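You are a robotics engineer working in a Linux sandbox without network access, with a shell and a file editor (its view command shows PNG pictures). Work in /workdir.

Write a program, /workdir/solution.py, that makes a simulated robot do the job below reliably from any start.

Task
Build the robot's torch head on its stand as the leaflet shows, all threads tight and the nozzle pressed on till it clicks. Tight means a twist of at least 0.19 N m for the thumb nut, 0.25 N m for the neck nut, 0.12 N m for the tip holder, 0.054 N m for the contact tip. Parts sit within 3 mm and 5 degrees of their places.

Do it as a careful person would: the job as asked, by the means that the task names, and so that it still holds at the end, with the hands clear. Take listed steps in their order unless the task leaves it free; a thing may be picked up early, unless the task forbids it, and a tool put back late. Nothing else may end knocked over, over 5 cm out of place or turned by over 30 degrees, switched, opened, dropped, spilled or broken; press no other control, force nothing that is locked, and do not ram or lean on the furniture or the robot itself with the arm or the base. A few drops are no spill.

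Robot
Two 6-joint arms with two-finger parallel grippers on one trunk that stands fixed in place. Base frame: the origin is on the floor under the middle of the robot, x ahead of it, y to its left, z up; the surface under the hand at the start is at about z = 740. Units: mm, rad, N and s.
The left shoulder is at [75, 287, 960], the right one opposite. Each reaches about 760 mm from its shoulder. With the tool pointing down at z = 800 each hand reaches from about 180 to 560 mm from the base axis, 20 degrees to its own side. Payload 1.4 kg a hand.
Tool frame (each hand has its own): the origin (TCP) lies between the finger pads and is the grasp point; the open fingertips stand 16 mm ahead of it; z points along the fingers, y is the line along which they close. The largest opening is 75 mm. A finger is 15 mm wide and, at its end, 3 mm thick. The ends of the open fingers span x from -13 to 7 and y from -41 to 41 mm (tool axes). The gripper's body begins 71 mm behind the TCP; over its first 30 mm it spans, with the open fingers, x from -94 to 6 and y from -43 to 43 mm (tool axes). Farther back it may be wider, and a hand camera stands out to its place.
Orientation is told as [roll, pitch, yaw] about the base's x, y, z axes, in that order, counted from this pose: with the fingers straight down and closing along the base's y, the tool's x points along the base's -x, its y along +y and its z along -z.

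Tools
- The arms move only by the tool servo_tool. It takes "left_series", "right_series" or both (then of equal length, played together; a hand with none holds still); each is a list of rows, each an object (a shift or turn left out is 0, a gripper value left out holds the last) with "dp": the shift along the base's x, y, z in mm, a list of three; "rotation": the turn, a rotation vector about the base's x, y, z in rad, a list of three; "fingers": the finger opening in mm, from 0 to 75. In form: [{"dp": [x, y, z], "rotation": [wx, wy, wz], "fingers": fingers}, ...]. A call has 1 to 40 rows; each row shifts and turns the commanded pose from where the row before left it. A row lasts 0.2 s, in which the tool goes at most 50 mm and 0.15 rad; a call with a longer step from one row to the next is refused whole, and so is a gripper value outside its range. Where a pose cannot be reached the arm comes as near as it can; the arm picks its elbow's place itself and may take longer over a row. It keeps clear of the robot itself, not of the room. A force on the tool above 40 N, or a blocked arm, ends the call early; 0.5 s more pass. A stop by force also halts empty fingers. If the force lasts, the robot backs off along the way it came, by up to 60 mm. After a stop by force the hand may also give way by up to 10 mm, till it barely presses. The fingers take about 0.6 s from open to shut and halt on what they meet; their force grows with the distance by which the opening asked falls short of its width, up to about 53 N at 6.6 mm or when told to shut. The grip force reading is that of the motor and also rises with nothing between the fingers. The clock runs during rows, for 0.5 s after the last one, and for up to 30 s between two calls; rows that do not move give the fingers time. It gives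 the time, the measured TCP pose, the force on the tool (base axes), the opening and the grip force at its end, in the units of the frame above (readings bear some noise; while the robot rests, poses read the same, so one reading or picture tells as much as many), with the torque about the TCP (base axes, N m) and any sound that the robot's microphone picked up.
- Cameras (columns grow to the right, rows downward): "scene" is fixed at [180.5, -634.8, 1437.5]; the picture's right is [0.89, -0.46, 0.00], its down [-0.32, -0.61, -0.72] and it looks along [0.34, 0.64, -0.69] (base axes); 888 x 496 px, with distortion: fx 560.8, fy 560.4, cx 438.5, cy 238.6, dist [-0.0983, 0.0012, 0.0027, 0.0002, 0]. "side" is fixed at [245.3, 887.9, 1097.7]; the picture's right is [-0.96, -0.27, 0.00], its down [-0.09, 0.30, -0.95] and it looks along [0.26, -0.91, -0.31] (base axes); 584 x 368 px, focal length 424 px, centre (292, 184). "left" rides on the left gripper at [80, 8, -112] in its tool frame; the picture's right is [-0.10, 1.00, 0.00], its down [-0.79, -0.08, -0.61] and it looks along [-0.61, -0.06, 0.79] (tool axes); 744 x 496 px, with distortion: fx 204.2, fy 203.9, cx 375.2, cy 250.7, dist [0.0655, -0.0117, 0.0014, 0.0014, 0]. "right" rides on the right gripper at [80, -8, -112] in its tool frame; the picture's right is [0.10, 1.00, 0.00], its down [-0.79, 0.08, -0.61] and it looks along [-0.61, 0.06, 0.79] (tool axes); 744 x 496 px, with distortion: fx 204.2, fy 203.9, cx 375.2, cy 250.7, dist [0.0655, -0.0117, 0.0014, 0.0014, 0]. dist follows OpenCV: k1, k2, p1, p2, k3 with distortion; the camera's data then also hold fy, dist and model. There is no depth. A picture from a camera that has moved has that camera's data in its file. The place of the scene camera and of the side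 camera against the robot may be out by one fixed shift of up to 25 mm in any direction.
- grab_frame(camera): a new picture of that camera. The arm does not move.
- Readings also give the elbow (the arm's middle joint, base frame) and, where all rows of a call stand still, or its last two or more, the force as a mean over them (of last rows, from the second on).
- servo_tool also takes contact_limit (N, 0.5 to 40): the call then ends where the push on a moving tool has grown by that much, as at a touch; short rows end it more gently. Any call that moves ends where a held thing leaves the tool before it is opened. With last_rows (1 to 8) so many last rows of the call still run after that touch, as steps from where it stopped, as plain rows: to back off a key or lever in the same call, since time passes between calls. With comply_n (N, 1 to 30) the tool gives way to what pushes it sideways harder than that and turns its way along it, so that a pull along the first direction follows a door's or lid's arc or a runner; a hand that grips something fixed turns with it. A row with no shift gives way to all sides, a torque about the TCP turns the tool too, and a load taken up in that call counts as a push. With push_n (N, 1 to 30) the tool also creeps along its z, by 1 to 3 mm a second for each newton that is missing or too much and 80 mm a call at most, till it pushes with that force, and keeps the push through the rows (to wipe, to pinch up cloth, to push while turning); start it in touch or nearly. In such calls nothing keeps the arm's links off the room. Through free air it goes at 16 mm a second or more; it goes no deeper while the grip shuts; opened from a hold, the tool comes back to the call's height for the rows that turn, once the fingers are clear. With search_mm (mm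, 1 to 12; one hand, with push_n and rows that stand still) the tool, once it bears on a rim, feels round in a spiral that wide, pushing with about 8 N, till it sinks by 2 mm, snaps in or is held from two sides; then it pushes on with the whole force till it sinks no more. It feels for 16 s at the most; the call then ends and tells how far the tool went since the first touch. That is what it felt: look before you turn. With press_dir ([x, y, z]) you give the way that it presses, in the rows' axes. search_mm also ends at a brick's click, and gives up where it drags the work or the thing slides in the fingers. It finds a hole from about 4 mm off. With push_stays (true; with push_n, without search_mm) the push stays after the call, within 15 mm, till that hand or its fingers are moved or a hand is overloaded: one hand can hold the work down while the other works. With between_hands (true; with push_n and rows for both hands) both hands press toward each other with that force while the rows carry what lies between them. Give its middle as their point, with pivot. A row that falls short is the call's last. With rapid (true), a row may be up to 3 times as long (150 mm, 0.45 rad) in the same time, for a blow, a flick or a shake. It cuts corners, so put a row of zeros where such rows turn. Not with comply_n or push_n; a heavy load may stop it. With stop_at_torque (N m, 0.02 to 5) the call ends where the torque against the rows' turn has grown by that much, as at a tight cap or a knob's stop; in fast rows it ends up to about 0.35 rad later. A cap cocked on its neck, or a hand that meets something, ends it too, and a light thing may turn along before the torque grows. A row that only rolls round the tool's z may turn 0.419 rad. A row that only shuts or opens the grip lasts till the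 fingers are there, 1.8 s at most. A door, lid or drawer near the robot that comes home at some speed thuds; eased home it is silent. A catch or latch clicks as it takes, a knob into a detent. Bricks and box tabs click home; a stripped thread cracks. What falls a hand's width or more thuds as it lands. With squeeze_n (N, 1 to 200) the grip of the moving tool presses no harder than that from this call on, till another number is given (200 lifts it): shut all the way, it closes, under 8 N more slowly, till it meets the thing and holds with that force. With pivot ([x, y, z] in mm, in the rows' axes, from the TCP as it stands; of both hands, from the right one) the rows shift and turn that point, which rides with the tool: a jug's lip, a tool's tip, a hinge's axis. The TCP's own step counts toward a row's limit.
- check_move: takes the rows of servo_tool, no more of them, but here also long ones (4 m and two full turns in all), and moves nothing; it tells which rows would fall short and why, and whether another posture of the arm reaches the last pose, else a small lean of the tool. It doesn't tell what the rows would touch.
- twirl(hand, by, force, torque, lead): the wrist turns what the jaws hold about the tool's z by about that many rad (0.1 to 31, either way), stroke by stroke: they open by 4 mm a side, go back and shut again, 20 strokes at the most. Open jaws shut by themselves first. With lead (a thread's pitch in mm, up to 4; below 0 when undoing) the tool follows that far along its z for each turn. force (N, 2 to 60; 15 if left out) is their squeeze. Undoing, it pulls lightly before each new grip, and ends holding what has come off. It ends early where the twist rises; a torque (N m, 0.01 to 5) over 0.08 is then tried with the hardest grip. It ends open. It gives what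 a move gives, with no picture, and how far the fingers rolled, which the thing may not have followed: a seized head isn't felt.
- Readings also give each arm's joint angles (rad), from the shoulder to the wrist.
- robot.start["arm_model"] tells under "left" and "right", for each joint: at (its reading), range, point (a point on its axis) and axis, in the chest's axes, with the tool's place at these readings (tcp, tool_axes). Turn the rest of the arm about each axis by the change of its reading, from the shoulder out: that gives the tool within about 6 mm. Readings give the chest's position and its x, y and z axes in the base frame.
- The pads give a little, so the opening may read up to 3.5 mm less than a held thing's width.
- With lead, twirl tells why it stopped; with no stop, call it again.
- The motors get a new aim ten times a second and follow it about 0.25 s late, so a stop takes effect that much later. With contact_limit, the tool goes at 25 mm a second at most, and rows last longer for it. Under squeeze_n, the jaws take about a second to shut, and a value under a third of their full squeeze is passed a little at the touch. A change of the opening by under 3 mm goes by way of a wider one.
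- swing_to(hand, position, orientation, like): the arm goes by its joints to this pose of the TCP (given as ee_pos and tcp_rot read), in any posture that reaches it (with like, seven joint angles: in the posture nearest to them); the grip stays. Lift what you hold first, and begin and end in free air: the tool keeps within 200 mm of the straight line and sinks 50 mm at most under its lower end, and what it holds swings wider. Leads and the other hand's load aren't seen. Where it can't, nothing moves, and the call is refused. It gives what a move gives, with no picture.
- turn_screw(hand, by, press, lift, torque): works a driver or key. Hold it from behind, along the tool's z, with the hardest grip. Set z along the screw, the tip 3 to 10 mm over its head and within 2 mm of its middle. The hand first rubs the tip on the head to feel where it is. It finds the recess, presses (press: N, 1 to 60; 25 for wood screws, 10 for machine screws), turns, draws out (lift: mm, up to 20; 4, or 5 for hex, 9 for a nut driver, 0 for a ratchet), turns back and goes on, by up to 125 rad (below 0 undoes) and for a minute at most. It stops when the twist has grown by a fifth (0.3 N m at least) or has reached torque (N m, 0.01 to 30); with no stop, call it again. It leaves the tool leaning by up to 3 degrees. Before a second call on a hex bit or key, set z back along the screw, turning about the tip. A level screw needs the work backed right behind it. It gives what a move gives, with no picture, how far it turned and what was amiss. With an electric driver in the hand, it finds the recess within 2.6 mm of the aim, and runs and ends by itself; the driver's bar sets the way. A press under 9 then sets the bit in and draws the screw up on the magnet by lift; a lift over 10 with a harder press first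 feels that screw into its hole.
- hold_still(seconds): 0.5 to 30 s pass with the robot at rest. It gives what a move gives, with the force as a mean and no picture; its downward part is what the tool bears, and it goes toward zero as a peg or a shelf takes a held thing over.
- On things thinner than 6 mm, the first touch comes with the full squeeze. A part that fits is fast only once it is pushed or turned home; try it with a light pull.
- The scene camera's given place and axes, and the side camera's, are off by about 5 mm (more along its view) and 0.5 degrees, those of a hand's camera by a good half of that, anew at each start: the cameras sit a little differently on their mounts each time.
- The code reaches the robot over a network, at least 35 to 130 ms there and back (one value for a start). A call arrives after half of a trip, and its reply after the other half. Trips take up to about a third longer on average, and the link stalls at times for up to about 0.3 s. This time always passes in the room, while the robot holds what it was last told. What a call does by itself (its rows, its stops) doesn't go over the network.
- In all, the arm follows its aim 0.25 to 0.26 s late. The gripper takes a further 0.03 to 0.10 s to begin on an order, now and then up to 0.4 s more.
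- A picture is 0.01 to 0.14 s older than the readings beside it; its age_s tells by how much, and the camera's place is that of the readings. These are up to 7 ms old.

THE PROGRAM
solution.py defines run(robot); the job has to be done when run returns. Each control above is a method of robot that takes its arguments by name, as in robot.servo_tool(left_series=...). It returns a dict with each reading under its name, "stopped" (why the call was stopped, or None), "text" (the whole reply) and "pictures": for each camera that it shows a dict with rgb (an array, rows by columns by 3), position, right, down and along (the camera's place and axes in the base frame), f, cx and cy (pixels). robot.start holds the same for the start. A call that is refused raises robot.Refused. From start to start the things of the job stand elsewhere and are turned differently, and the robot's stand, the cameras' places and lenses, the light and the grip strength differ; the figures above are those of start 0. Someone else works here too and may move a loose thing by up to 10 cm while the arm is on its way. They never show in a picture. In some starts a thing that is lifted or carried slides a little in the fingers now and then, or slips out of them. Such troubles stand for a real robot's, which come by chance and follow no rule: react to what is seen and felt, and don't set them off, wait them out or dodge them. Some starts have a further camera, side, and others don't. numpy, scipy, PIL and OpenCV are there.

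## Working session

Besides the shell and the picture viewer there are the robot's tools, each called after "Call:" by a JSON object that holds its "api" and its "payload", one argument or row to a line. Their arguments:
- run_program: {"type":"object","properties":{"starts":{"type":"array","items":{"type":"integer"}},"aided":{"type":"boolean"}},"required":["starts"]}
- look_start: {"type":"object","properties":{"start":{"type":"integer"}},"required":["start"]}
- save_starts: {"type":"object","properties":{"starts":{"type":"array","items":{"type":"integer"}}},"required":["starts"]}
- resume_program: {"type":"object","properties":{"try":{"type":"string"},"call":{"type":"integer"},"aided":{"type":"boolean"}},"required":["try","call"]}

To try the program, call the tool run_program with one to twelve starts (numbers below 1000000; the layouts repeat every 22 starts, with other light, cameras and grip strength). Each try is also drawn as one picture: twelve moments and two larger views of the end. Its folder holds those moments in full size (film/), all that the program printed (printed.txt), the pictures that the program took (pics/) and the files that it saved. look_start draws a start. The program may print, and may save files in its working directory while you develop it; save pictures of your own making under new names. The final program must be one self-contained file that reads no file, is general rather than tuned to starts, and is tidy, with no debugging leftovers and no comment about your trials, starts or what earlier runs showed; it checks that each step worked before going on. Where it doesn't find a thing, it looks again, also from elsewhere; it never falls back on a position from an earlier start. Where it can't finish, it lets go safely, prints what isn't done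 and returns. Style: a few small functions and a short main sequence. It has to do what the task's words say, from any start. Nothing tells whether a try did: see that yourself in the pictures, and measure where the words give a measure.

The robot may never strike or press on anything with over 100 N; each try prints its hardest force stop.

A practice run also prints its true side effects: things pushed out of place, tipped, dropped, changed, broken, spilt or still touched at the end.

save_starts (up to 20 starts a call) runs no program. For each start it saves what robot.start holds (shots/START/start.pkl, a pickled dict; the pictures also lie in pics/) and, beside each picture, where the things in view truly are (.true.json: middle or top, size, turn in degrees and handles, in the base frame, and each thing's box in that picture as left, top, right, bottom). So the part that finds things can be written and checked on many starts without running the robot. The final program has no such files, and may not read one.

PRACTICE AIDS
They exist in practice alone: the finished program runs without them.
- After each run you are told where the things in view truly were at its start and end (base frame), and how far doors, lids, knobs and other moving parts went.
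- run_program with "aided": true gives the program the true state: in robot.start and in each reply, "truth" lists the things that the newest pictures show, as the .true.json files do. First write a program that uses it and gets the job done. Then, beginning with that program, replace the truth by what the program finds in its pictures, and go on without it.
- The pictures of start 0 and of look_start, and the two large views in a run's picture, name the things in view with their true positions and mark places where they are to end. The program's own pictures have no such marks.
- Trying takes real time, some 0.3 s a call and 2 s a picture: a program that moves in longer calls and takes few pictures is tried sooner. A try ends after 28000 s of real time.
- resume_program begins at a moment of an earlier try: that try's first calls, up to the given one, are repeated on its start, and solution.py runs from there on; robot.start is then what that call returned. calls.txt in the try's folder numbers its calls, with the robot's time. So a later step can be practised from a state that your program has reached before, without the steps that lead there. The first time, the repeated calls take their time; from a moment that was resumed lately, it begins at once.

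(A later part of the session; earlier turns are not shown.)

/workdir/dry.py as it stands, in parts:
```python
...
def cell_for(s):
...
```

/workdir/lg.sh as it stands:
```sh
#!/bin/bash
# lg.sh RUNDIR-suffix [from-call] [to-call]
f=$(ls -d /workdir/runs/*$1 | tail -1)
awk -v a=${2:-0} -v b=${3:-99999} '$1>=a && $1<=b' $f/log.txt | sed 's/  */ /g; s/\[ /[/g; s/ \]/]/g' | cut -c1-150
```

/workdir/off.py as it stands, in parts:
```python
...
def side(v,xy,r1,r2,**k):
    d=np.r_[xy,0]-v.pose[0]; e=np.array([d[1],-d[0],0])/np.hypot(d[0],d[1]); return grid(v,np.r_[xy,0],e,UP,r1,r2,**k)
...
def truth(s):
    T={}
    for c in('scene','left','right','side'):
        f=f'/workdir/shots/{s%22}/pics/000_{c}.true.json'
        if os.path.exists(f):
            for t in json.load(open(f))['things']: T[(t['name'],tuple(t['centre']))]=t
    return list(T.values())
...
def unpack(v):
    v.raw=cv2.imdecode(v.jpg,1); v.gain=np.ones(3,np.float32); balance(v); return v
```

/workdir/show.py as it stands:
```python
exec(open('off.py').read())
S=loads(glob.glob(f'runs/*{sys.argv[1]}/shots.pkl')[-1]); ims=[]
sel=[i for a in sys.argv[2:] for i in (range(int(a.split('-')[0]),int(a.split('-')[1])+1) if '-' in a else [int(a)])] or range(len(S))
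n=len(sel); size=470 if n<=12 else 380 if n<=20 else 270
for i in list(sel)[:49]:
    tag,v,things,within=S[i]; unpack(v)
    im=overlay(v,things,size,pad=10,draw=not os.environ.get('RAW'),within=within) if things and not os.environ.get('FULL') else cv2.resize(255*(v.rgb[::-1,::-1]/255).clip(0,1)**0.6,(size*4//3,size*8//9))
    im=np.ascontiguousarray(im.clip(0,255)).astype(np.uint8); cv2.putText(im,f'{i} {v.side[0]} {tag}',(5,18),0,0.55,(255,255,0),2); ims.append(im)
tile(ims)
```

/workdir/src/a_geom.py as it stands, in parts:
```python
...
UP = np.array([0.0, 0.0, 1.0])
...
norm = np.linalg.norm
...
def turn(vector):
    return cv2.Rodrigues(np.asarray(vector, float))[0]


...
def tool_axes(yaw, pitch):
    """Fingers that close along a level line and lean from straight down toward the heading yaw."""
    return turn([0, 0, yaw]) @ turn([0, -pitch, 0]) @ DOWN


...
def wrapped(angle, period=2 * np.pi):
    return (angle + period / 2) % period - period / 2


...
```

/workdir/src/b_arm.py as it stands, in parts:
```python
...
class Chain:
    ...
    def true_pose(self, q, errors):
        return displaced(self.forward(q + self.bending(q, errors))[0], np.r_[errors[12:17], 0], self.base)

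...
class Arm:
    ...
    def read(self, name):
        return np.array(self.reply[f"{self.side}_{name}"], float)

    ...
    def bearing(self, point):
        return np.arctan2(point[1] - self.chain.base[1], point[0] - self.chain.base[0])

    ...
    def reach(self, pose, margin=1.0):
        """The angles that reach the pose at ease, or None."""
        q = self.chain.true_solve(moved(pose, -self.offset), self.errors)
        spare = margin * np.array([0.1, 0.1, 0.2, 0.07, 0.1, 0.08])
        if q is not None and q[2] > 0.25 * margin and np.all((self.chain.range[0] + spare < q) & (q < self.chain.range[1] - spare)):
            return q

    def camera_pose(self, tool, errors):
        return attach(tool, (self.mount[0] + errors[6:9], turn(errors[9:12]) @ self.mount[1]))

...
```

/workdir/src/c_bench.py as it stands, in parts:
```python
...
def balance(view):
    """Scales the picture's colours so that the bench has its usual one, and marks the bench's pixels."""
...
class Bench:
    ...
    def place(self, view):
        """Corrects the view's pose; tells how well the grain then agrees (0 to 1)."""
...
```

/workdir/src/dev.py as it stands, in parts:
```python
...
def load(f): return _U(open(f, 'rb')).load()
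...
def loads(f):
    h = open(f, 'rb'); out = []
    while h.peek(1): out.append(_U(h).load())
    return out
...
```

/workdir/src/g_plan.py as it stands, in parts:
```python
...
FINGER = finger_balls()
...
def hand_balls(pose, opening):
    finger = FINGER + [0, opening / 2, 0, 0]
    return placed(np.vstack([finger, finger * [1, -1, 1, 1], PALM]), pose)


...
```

View /workdir/v/a.png

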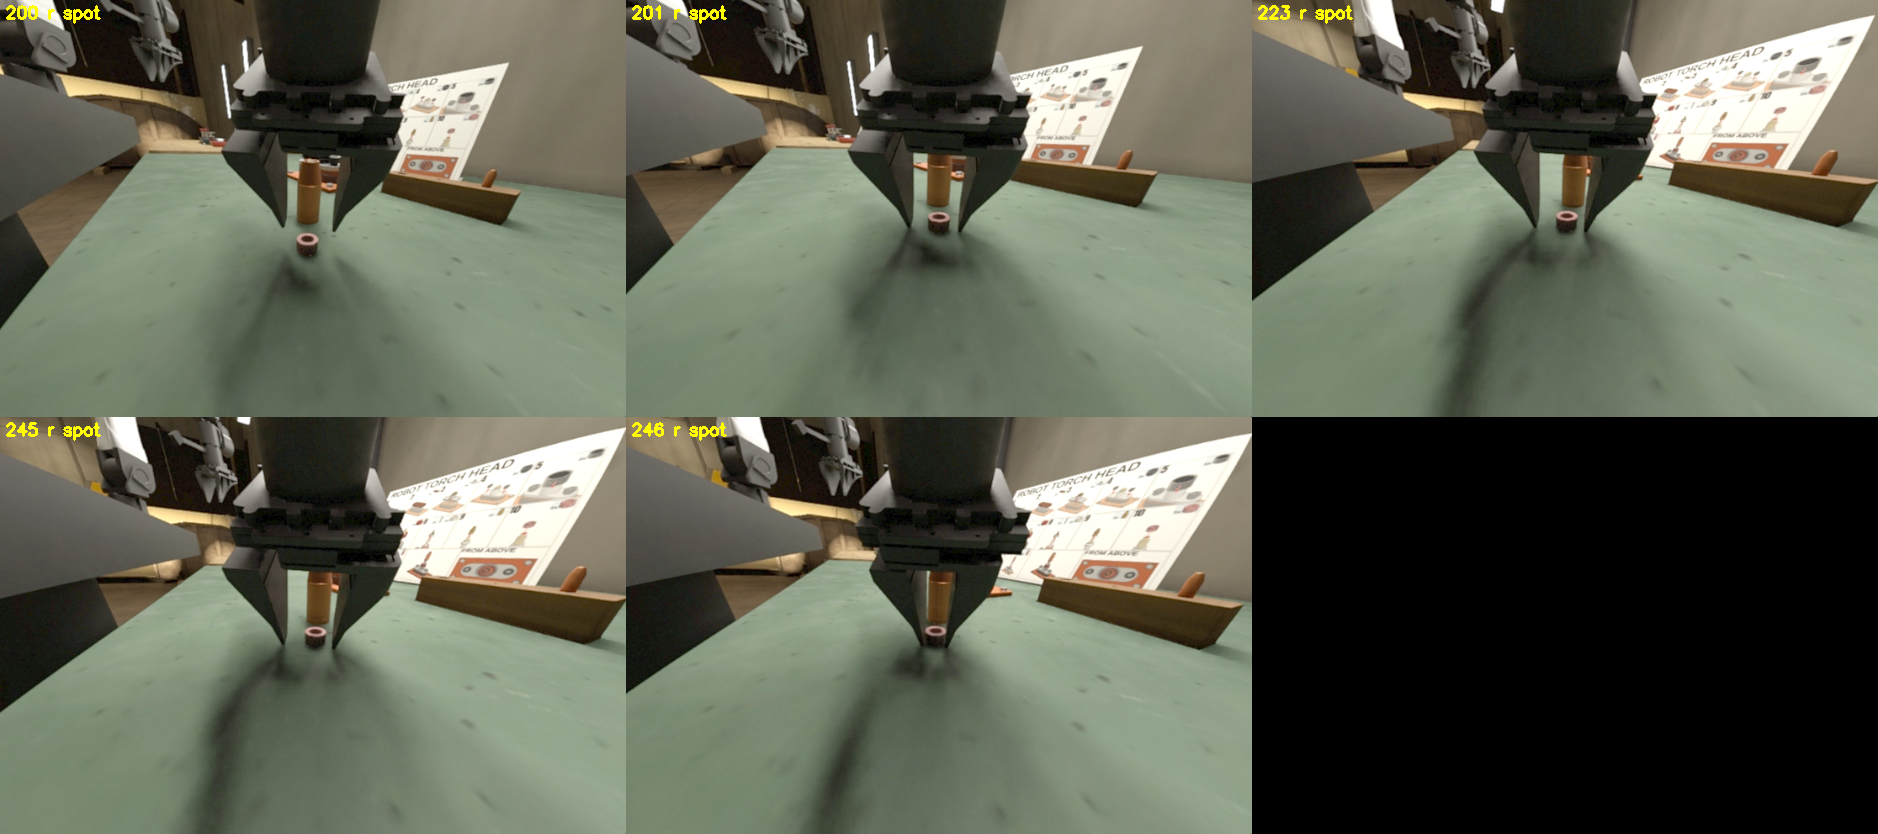

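```bash
cd /workdir; cat dry.py; cat > t35.py <<'E'
exec(open('off.py').read())
for s in range(22):
    out=[]
    for t in truth(s):
        c=np.array(t['centre']); rs=[np.hypot(c[0]-60,c[1]-y) for y in (300,-300)]; k=np.argmin(rs); b=np.arctan2(c[1]-(300,-300)[k],c[0]-60)
        if 'plate' in t['name'] or 'body' in t['name']: out.append(f"{t['name'][-5:]} {c[:2].round()} r{rs[0]:.0f}/{rs[1]:.0f} rel{np.degrees(wrapped(np.radians(t.get('turn',0) if not isinstance(t.get('turn'),list) else t['turn'][2])-b,np.pi)):.0f}")
        elif min(rs)>670 and 'leaf' not in t['name'] or 'leaf' in t['name'] and s in(9,14,17,20): out.append(f"{t['name']} {c[:2].round()} r{min(rs):.0f}")
    print(s,'; '.join(dict.fromkeys(out)))
print(truth(9)[0])
E
python3 t35.py
```

```text
"""kinematic dry run of the planner: dry.py layouts..."""
exec(open('off.py').read())
INFO=[]
def say(*a):
    if os.environ.get('V'): print('   ',*[round(float(x),2) if isinstance(x,(float,np.floating)) else x for x in a])
    if a[0]=='watcher' and a[1] is None: INFO.append('nowatch')
    if a[0]=='plan' and a[3]>8: INFO.append(f'{a[1][-6:]}:{a[3]:.0f}')
    if a[0]=='screw' and a[4]<1.5: INFO.append(f'sweep{a[4]:.1f}')
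def note(*a,**k): pass
def state(*a): pass
def extra(r): return []
ROWS=[0]
def send(s,aims,wait=0,fingers=None,**k):
    if len(aims): s.q=aims[-1]
    ROWS[0]+=len(aims)+wait
    if fingers is not None: s.reply=dict(s.reply); s.reply[s.side+'_opening']=fingers if fingers else s.W
Arm.send=send; STICKING*=0; Arm.settle=lambda s,g,**k:s.go(g); Arm.nudge=lambda *a:'x'
def spot(cell,arm,part,*a,**k): arm.W=part.width-1
Cell.gauge=lambda *a,**k:0.6; Cell.see=lambda *a:None
def lower(cell,arm,watcher,goal,*a,**k): arm.go(attach(goal,inverse(arm.held)))
def measure(cell,arm,part,l): part.pose=cell.seat(part); arm.W=part.width-1; return 0
def stroke(*a): return True
def sink(arm,axis,floor,*a): arm.go(lifted(arm.pose,-8))
LEAF={0:(714,-71,0),1:(643,102,.16),2:(710,10,.07),3:(688,6,.17),4:(678,-11,.07),5:(703,27,.05),6:(704,-35,0),7:(696,106,-.1),8:(709,2,.03),9:(690,157,-.07),10:(671,22,.02),11:(716,31,.28),14:(680,0,-.05),16:(715,-130,-.03),19:(680,40,-.07)}
def cell_for(s):
    C=load('/workdir/runs/043_start46/st_0.pkl')['cell']; C.leaflet,C.stand,C.rack,*C.parts=C.all=kit(); C.dice=np.random.default_rng(0); C.daring=0
    for a in C.arms: a.clicks=0
    for t in truth(s):
        if t['name'] in SHAPES and t['name']!='leaflet':
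            part=[p for p in C.parts if p.name==t['name'] and p.pose is None][0]
            part.pose=standing(*t['centre'][:2],t['foot_top_z'][0],np.radians(t['yaw']))
    n=C.parts[5].pose[0]
    for k,d in((C.stand,[-80,155]),(C.rack,[0,-60])): k.pose=standing(*(n[:2]+d),740,-np.pi/2)
    if C.parts[7].pose is None: C.parts[7].pose=standing(*C.rack.pose[0][:2],744)
    x,y,a=LEAF.get(s,(690,n[1]+120,0)); C.leaflet.pose=standing(x,y,740,a); C.stand.done=True
    return C
if __name__=='__main__':
  for s in map(int,sys.argv[1:]):
    C=cell_for(s); t=time.time(); ROWS[0]=0; INFO.clear()
    for part in C.parts:
        try: fit_part(C,part)
        except Trouble as e:
            INFO.append(f'{part.name}: {e}'); part.pose=C.seat(part); part.done=True
            for a in C.arms: a.holds=a.held=None; a.q=a.reach((np.array([230.0,530*a.sign,990]),tool_axes(0.9*a.sign,0.1)))
    print(s,round(time.time()-t),ROWS[0],*[k for k,_ in itertools.groupby(INFO)],sep=' | ',flush=True)
0 plate [340. 234.] r288/603 rel13;  body [334. -47.] r442/373 rel-43
1 plate [475. 368.] r421/786 rel-9;  body [327. 175.] r295/545 rel25
2 plate [276. 270.] r218/610 rel8;  body [542. 234.] r486/719 rel8
3 plate [334.  59.] r365/452 rel41;  body [509. 485.] r486/904 rel-22
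4 plate [256. 155.] r244/495 rel36;  body [361.  -1.] r426/424 rel-45
5 plate [489. 389.] r438/812 rel-12;  body [697. 389.] r643/938 rel-8
6 plate [359. 209.] r313/590 rel17;  body [572. 254.] r514/754 rel5
7 plate [338. 163.] r310/540 rel26;  body [649. 501.] r622/994 rel-19
8 plate [380. 104.] r375/515 rel31;  body [625. 286.] r565/814 rel1
9 plate [396. 327.] r337/711 rel-5;  body [425. 550.] r442/925 rel-34; thumb nut [752. 565.] r741
10 plate [328. 289.] r268/647 rel2;  body [345.   1.] r413/415 rel46
11 plate [453. 340.] r395/751 rel-6;  body [608. 281.] r548/799 rel2
12 plate [470. 226.] r417/667 rel10;  body [273. 275.] r214/613 rel7
13 plate [526. 328.] r467/782 rel-3;  body [317. 423.] r285/767 rel-26
14 plate [658. 340.] r599/876 rel-4;  body [484. 278.] r425/717 rel3
15 plate [488. 122.] r464/601 rel23;  body [370. 371.] r318/739 rel-13
16 plate [429. 226.] r376/643 rel11;  body [618.  66.] r605/667 rel23; thumb nut [753. 214.] r698
17 plate [629. 333.] r570/851 rel-3;  body [462. 560.] r479/949 rel-33
18 plate [369. 170.] r335/562 rel23;  body [490. 444.] r453/859 rel-19
19 plate [662. 500.] r634/1001 rel-18;  body [262. 385.] r219/714 rel-23
20 plate [618. 204.] r566/752 rel10;  body [445. 325.] r386/734 rel-4
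21 plate [361. 227.] r310/607 rel14;  body [599. 216.] r546/746 rel9
{'name': 'insulating plate', 'centre': [396.0, 327.0, 745.0], 'size': [131.0, 47.0, 10.0], 'yaw': -78.0, 'tilt': 0, 'foot_top_z': [740.0, 750.0], 'box': [284, 233, 315, 266]}
```

```bash
cd /workdir; cat > t36.py <<'E'
exec(open('dry.py').read().split("if __name__")[0])
C=cell_for(9); arm=C.arms[0]; b=arm.bearing([752,565]); d=np.array([np.cos(b),np.sin(b),0]); base=np.r_[arm.chain.base[:2],0]
out=[]
for h in (4,10,17):
  res=[]
  for psi,p,roll in itertools.product(np.arange(-.8,.81,.2),np.arange(.85,1.45,.05),np.arange(-2.0,2.01,.2)):
    axes=tool_axes(b+psi,p)@turn(UP*roll)
    B=hand_balls((np.zeros(3),axes),0); tips=B[np.r_[0:8,len(FINGER):len(FINGER)+8]]
    k=tips[tips[:,2].argmin(),:3]
    if (B[:,2]-B[:,3]).min()-k[2]+h<2: continue
    lo,hi=600,850
    for _ in range(8):
        r=(lo+hi)/2; q=arm.reach((base+r*d+UP*(740+h)-k,axes),0.3)
        lo,hi=(r,hi) if q is not None else (lo,r)
    res.append((lo,psi,p,roll))
  res.sort(reverse=True); print(h,np.array(res[:4]).round(2).tolist())
  for ps in (-.6,-.4,.4,.6): print('  ',np.array([r for r in res if abs(r[1]-ps)<.01][0]).round(2))
  for ro in (0,.4,.8,-.4,-.8): print('  roll',np.array([r for r in res if abs(r[3]-ro)<.01][0]).round(2))
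E
python3 t36.py
```

```text
4 [[760.16, 0.2, 1.15, -1.4], [760.16, 0.2, 1.15, -1.6], [760.16, -0.2, 1.15, 1.6], [760.16, -0.2, 1.15, 1.4]]
   [748.44  -0.6    1.15   1.4 ]
   [759.18  -0.4    1.15   1.4 ]
   [759.18   0.4    1.15  -1.4 ]
   [748.44   0.6    1.15  -1.4 ]
  roll [703.52  -0.     0.9   -0.  ]
  roll [706.45  -0.2    0.9    0.4 ]
  roll [731.84  -0.2    1.     0.8 ]
  roll [706.45   0.2    0.9   -0.4 ]
  roll [731.84   0.2    1.    -0.8 ]
10 [[766.02, 0.2, 1.25, -1.4], [766.02, -0.2, 1.25, 1.4], [765.04, 0.4, 1.25, -1.4], [765.04, -0.4, 1.25, 1.4]]
   [754.3   -0.6    1.25   1.4 ]
   [765.04  -0.4    1.25   1.4 ]
   [765.04   0.4    1.25  -1.4 ]
   [754.3    0.6    1.25  -1.4 ]
  roll [713.28  -0.     0.95  -0.  ]
  roll [715.23  -0.2    0.95   0.4 ]
  roll [739.65  -0.2    1.05   0.8 ]
  roll [715.23   0.2    0.95  -0.4 ]
  roll [739.65   0.2    1.05  -0.8 ]
17 [[768.95, 0.2, 1.3, -1.4], [768.95, -0.2, 1.3, 1.4], [767.97, 0.4, 1.3, -1.4], [767.97, 0.2, 1.25, -1.4]]
   [757.23  -0.6    1.3    1.4 ]
   [767.97  -0.4    1.3    1.4 ]
   [767.97   0.4    1.3   -1.4 ]
   [757.23   0.6    1.3   -1.4 ]
  roll [723.05  -0.     1.    -0.  ]
  roll [724.02  -0.     1.     0.4 ]
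  roll [746.48  -0.2    1.1    0.8 ]
  roll [724.02   0.2    1.    -0.4 ]
  roll [746.48   0.2    1.1   -0.8 ]
```

```bash
cd /workdir
grep -h -B1 " rests " runs/044_start*/log.txt | awk '/ spot /{s=$5} / rests /{a[$4" "$5]=a[$4" "$5]" "s} END{for(k in a)print k,a[k]}'; grep -h " measure " runs/044_start*/log.txt | awk '{print $5}' | sort -n | head -12 | tr '\n' ' '; echo;  grep -h " gauge " runs/044_start*/log.txt | awk '{print $5}' | sort -n | head -20 | tr '\n' ' '; ./lg.sh start71 1095 1140 | grep -v sink | cut -c1-130; cp -r src src_old2
```

```text
insulator sleeve  0.67 0.53 0.64 0.58 0.4 0.59
torch neck  0.66 0.65 0.66 0.67 0.64 0.65
insulating plate  0.65 0.65 0.62 0.69 0.66 0.66 0.66 0.63
contact tip  0.68 0.62 0.68 0.75 0.76
torch body  0.64 0.7 0.61 0.7 0.72 0.65 0.63 0.62
neck nut  0.68 0.64 0.72 0.67 0.69 0.69
thumb nut  0.61 0.64 0.65 0.66 0.61 0.57 0.64 0.67 0.61 0.65 0.66 0.64 0.63 0.62 0.65 0.66
gas diffuser  0.64 0.63 0.72 0.7 0.71 0.68
rubber boot  0.65 0.7 0.67 0.59 0.66 0.64 0.67 0.67 0.66
gas nozzle  0.73 0.67 0.75 0.73 0.73
tip holder  0.69 0.67 0.71 0.75 0.73 0.73
wire liner  0.73 0.74 0.76 0.78 0.64 0.67
0.3 0.42 0.56 0.56 0.56 0.57 0.57 0.57 0.58 0.58 0.58 0.58 
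0.49 0.5 0.51 0.51 0.52 0.52 0.53 0.53 0.53 0.54 0.54 0.54 0.54 0.54 0.55 0.55 0.55 0.55 0.56 0.56  1095 2329 #273 spot 0.58 [0.12 -0.54 0.] [0. 0. 0.] [(0.81,)]
 1101 2351 watcher [534.27 197.2 907.44] worker 0.83
 1103 2354 #274 gauge 0.49 [5.81 -0.01 -5.77] [0.1 0.4 -0.1] [(0.7, [0.6, -0.8, -0.4], 0.63), (0.44, [0.4, 0.2, 0.1], 0.36)]
 1103 2354 gauged e [-7.3 -7.2 22.2] [-0.6 0.5 -0.3] cmd [1.6 1.6 4.5] F [6.9 5.4 1.1] 8.8
 1108 2360 #276 gauge 0.51 [-0.03 0.01 -0.41] [0. 0. -0.] [(0.69, [0.8, -1.0, -0.6], 0.6), (0.0,)]
 1108 2360 gauged e [0.8 0.5 5.2] [-0.1 0.1 -0.1] cmd [0.9 1.3 0.1] F [1.4 0.7 2.] 8.8
 1111 2366 #278 gauge 0.53 [-0.72 -0.01 0.03] [0. -0.1 -0.] [(0.69, [1.1, -0.8, 0.2], 0.62), (0.0,)]
 1111 2366 gauged e [1.2 1.2 0.5] [0.2 -0.2 -0.1] cmd [0. 0.2 -0.9] F [3.4 1.7 7.3] 8.8
 1115 2374 #280 gauge 0.51 [0.37 0.01 0.15] [-0. 0. 0.] [(0.68, [0.9, -0.6, 0.5], 0.62), (0.0,)]
 1115 2374 blocked e [3.4 3.6 -4.2] [1.1 -1.1 -0.] cmd [-5.2 -3.6 -5.9] F [3.3 3.3 5.3] 8.8
 1119 2397 !! ['heard: thud']
 1121 2402 screw left 0.65 -0.41 2.5
 1126 2417 #282 spot 0.37 [0. 0. -5.65] [0. 0. 0.] [(0.48,)]
 1131 2427 #283 measure 0.42 [0. 0. -14.55] [0. 0. 0.] [(0.32, [0.7, -0.1, 1.3], 0.31)]
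 1136 2450 !! stopped in row 14 (left hand): the torque grew by the amount asked; the commanded pose is 
 1136 2450 stroke 2.5 17.3 22.3 -0.07 [2.3 -0.1 5.1] 1.7
 1137 2452 !! ['heard: thud']
 1139 2457 #284 measure 0.3 [0. 0. -14.67] [0. 0. 0.] [(0.45, [1.3, 1.5, 1.4], 0.3)]
 1139 2457 TROUBLE the contact tip is not on the torch
```

```bash
cd /workdir; ./lg.sh start71 | grep -B1 "rests insulator\|rests gas diff\|rests tip h"; python3 show.py start71 274 275 281 282 $(./lg.sh start71 | grep -B1 "rests insulator\|rests gas diff" | grep -o "#[0-9]*" | tr -d '#')
```

```text
 859 1815 #222 spot 0.4 [0.58 -0.54 -0.83] [0. 0. 0.] [(0.75,)]
 859 1815 rests insulator sleeve [0.58 -0.54 -2.21 0. 0. -0.58]
--
 1039 2203 #258 spot 0.73 [0.3 -0.28 2.66] [0. 0. 0.] [(0.86,)]
 1039 2203 rests tip holder [0.3 -0.28 0.77 0. 0. 3.02]
--
 1082 2305 #270 spot 0.71 [-0.11 -0.31 1.78] [0. 0. 0.] [(0.29,)]
 1082 2305 rests gas diffuser [-0.11 -0.31 1.92 0. 0. -1.78]
```

View /workdir/v/a.png

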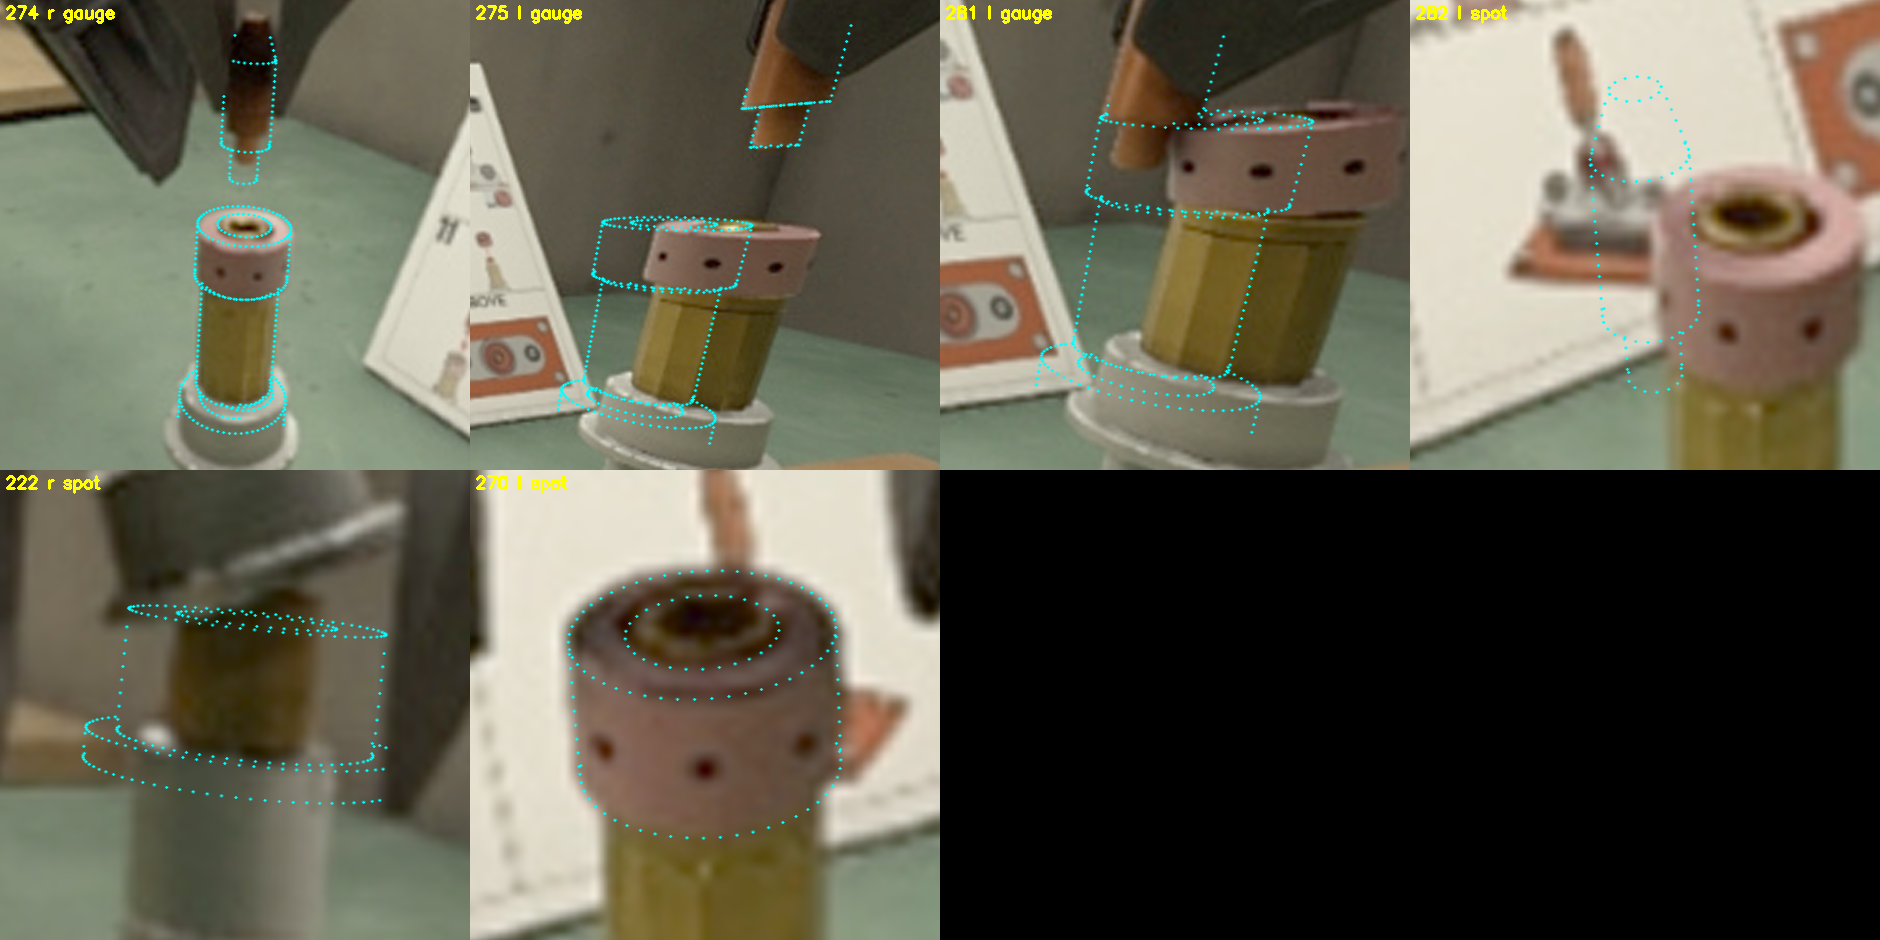

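```bash
cd /workdir; sed -n 60,100p off.py; cat > t37.py <<'E'
exec(open('off.py').read())
for s in sys.argv[1:]:
    d=glob.glob(f'runs/*start{s}')[-1]; C=load(d+'/st_1.pkl')['cell']; S=loads(d+'/shots.pkl'); rows=[]
    for i,(tag,v,things,within) in enumerate(S):
        a0=getattr(v,'agreement',None)
        if a0 is None or (a0>0.6 and i%8): continue
        unpack(v); balance_=v.gain.copy(); v.gain=np.ones(3,np.float32); balance(v)
        arm=C.arms[v.side=='right']; old=v.pose; k=arm.camera_pose(arm.chain.true_pose(v.q,arm.errors),arm.errors); v.pose=k
        a1=C.bench.place(v); pt=np.array([[0,-60,130.]]); f=lambda p:(pt@p[1].T+p[0])[0]
        if a0<=0.6 or a1<0.6: print(s,i,tag,v.side[0],round(a0,2),round(a1,2),'moved',(f(v.pose)-f(k)).round(1),'old',(f(old)-f(k)).round(1))
        else: rows.append(norm(f(v.pose)-f(k)))
    print(np.percentile(rows,[50,90,100]))
E
python3 t37.py 71 | tail -42
```

```text
        if 30<u[0]<714 and 20<u[1]<(205 if 190<u[0]<555 else 470): o.append((norm(v.pose[0]-p),v))
    return [v for d,v in sorted(o,key=lambda t:t[0])[:n]]
View.hands=[]; View.slopes=None

SHAPES={p.name:p.shape for p in kit()}
def unpack(v):
    v.raw=cv2.imdecode(v.jpg,1); v.gain=np.ones(3,np.float32); balance(v); return v
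71 21 spot l 0.55 0.54 moved [ 0.3 -2.1  0.8] old [ 0.3 -2.1  0.8]
71 22 spot l 0.59 0.58 moved [-0.2 -1.6  0.8] old [-0.3 -1.8  0.9]
71 51 spot l 0.46 0.45 moved [1.6 0.2 0.5] old [1.6 0.4 0.4]
71 52 spot l 0.51 0.52 moved [ 1.8 -1.2  0.5] old [ 1.9 -1.1  0.4]
71 106 spot l 0.57 0.58 moved [-0.4 -0.7  0.2] old [-0.4 -0.7  0.3]
71 160 gauge r 0.49 0.37 moved [2.5 4.1 2.3] old [3.7 1.5 2.4]
71 164 gauge r 0.6 0.48 moved [2.  4.1 2.4] old [3.  1.1 1.7]
71 166 gauge r 0.49 0.35 moved [3.2 5.5 1.9] old [4.8 3.5 2.7]
71 170 spot r 0.52 0.49 moved [0.6 1.5 0.9] old [-0.5  1.9  1.5]
71 171 spot r 0.52 0.48 moved [-0.4  1.6  0.8] old [-0.5  2.   1.2]
71 172 gauge r 0.6 0.63 moved [1.1 0.4 1.6] old [ 1.3 -2.6  0.6]
71 178 gauge r 0.32 0.2 moved [0. 0. 0.] old [3.7 4.1 2.5]
71 184 gauge r 0.43 0.48 moved [3.9 2.5 2.6] old [5.4 1.2 0.8]
71 186 gauge r 0.58 0.63 moved [1.1 1.6 2. ] old [3.3 0.7 0.5]
71 188 gauge r 0.54 0.64 moved [1.1 1.8 2. ] old [ 3.4  1.1 -0.1]
71 190 gauge r 0.17 0.19 moved [0. 0. 0.] old [3.8 0.6 2.4]
71 192 gauge r 0.58 0.62 moved [1.6 1.6 1.9] old [3.5 0.5 0.6]
71 194 gauge r 0.53 0.63 moved [1.6 1.6 1.9] old [4.1 1.3 0.6]
71 196 gauge r 0.17 0.15 moved [0. 0. 0.] old [5.  0.7 3.3]
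71 200 gauge r 0.57 0.64 moved [2.2 0.5 2.2] old [ 4.2 -0.2  0.6]
71 202 gauge r 0.15 0.12 moved [0. 0. 0.] old [4.3 0.  4.2]
71 208 gauge r 0.11 0.11 moved [0. 0. 0.] old [ 4.1 -0.1  4.2]
71 214 gauge r 0.1 0.05 moved [0. 0. 0.] old [ 4.4 -0.6  5.6]
71 216 gauge r 0.71 0.43 moved [4.4 2.8 1.5] old [ 3.9 -1.9  2.3]
71 220 gauge r 0.08 0.04 moved [0. 0. 0.] old [ 4.1 -2.3  0.2]
71 223 spot l 0.17 0.15 moved [0. 0. 0.] old [1.  0.9 0.1]
71 259 spot l 0.53 0.54 moved [ 0.4 -1.8  0.7] old [ 0.5 -1.8  0.7]
71 260 spot l 0.31 0.32 moved [-2.3 -1.3  0.9] old [-1.8 -2.   0.8]
71 261 spot l 0.38 0.44 moved [-1.3 -0.3  0.7] old [-2.4 -0.6  1.2]
71 262 gauge l 0.46 0.82 moved [ 1.   0.4 -0.2] old [-3.6  0.4  1.8]
71 264 gauge l 0.23 0.81 moved [ 0.2 -1.5  0.5] old [-4.1 -0.5  2.5]
71 266 gauge l 0.34 0.81 moved [ 0.1 -1.6  0.4] old [-5.2 -0.8  3.1]
71 268 gauge l 0.2 0.79 moved [ 0.3 -2.2  2.1] old [-5.  -0.5  3.6]
71 270 spot l 0.29 0.84 moved [ 0.  -1.7 -0.5] old [-5.1 -0.5  3.5]
71 275 gauge l 0.44 0.87 moved [1.  0.4 0.6] old [-7.  -4.3  4.9]
71 282 spot l 0.48 0.85 moved [1.  0.1 0. ] old [-8.3 -7.3  5.4]
71 283 measure l 0.32 0.61 moved [ 1.9 -5.5  1.2] old [ -7.8 -11.8   3.9]
71 284 measure l 0.45 0.84 moved [-0.4 -3.2  0.5] old [-10.7 -14.8   2.2]
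71 303 spot l 0.49 0.48 moved [-0.4 -0.2  0.3] old [-0.4 -0.1  0.3]
71 342 spot l 0.55 0.55 moved [-0.1 -1.4  0.1] old [-0.1 -1.4  0.1]
71 362 spot l 0.51 0.52 moved [-0.1 -1.1  0.7] old [-0.3 -1.1  0.7]
[1.29 2.21 3.5 ]
```

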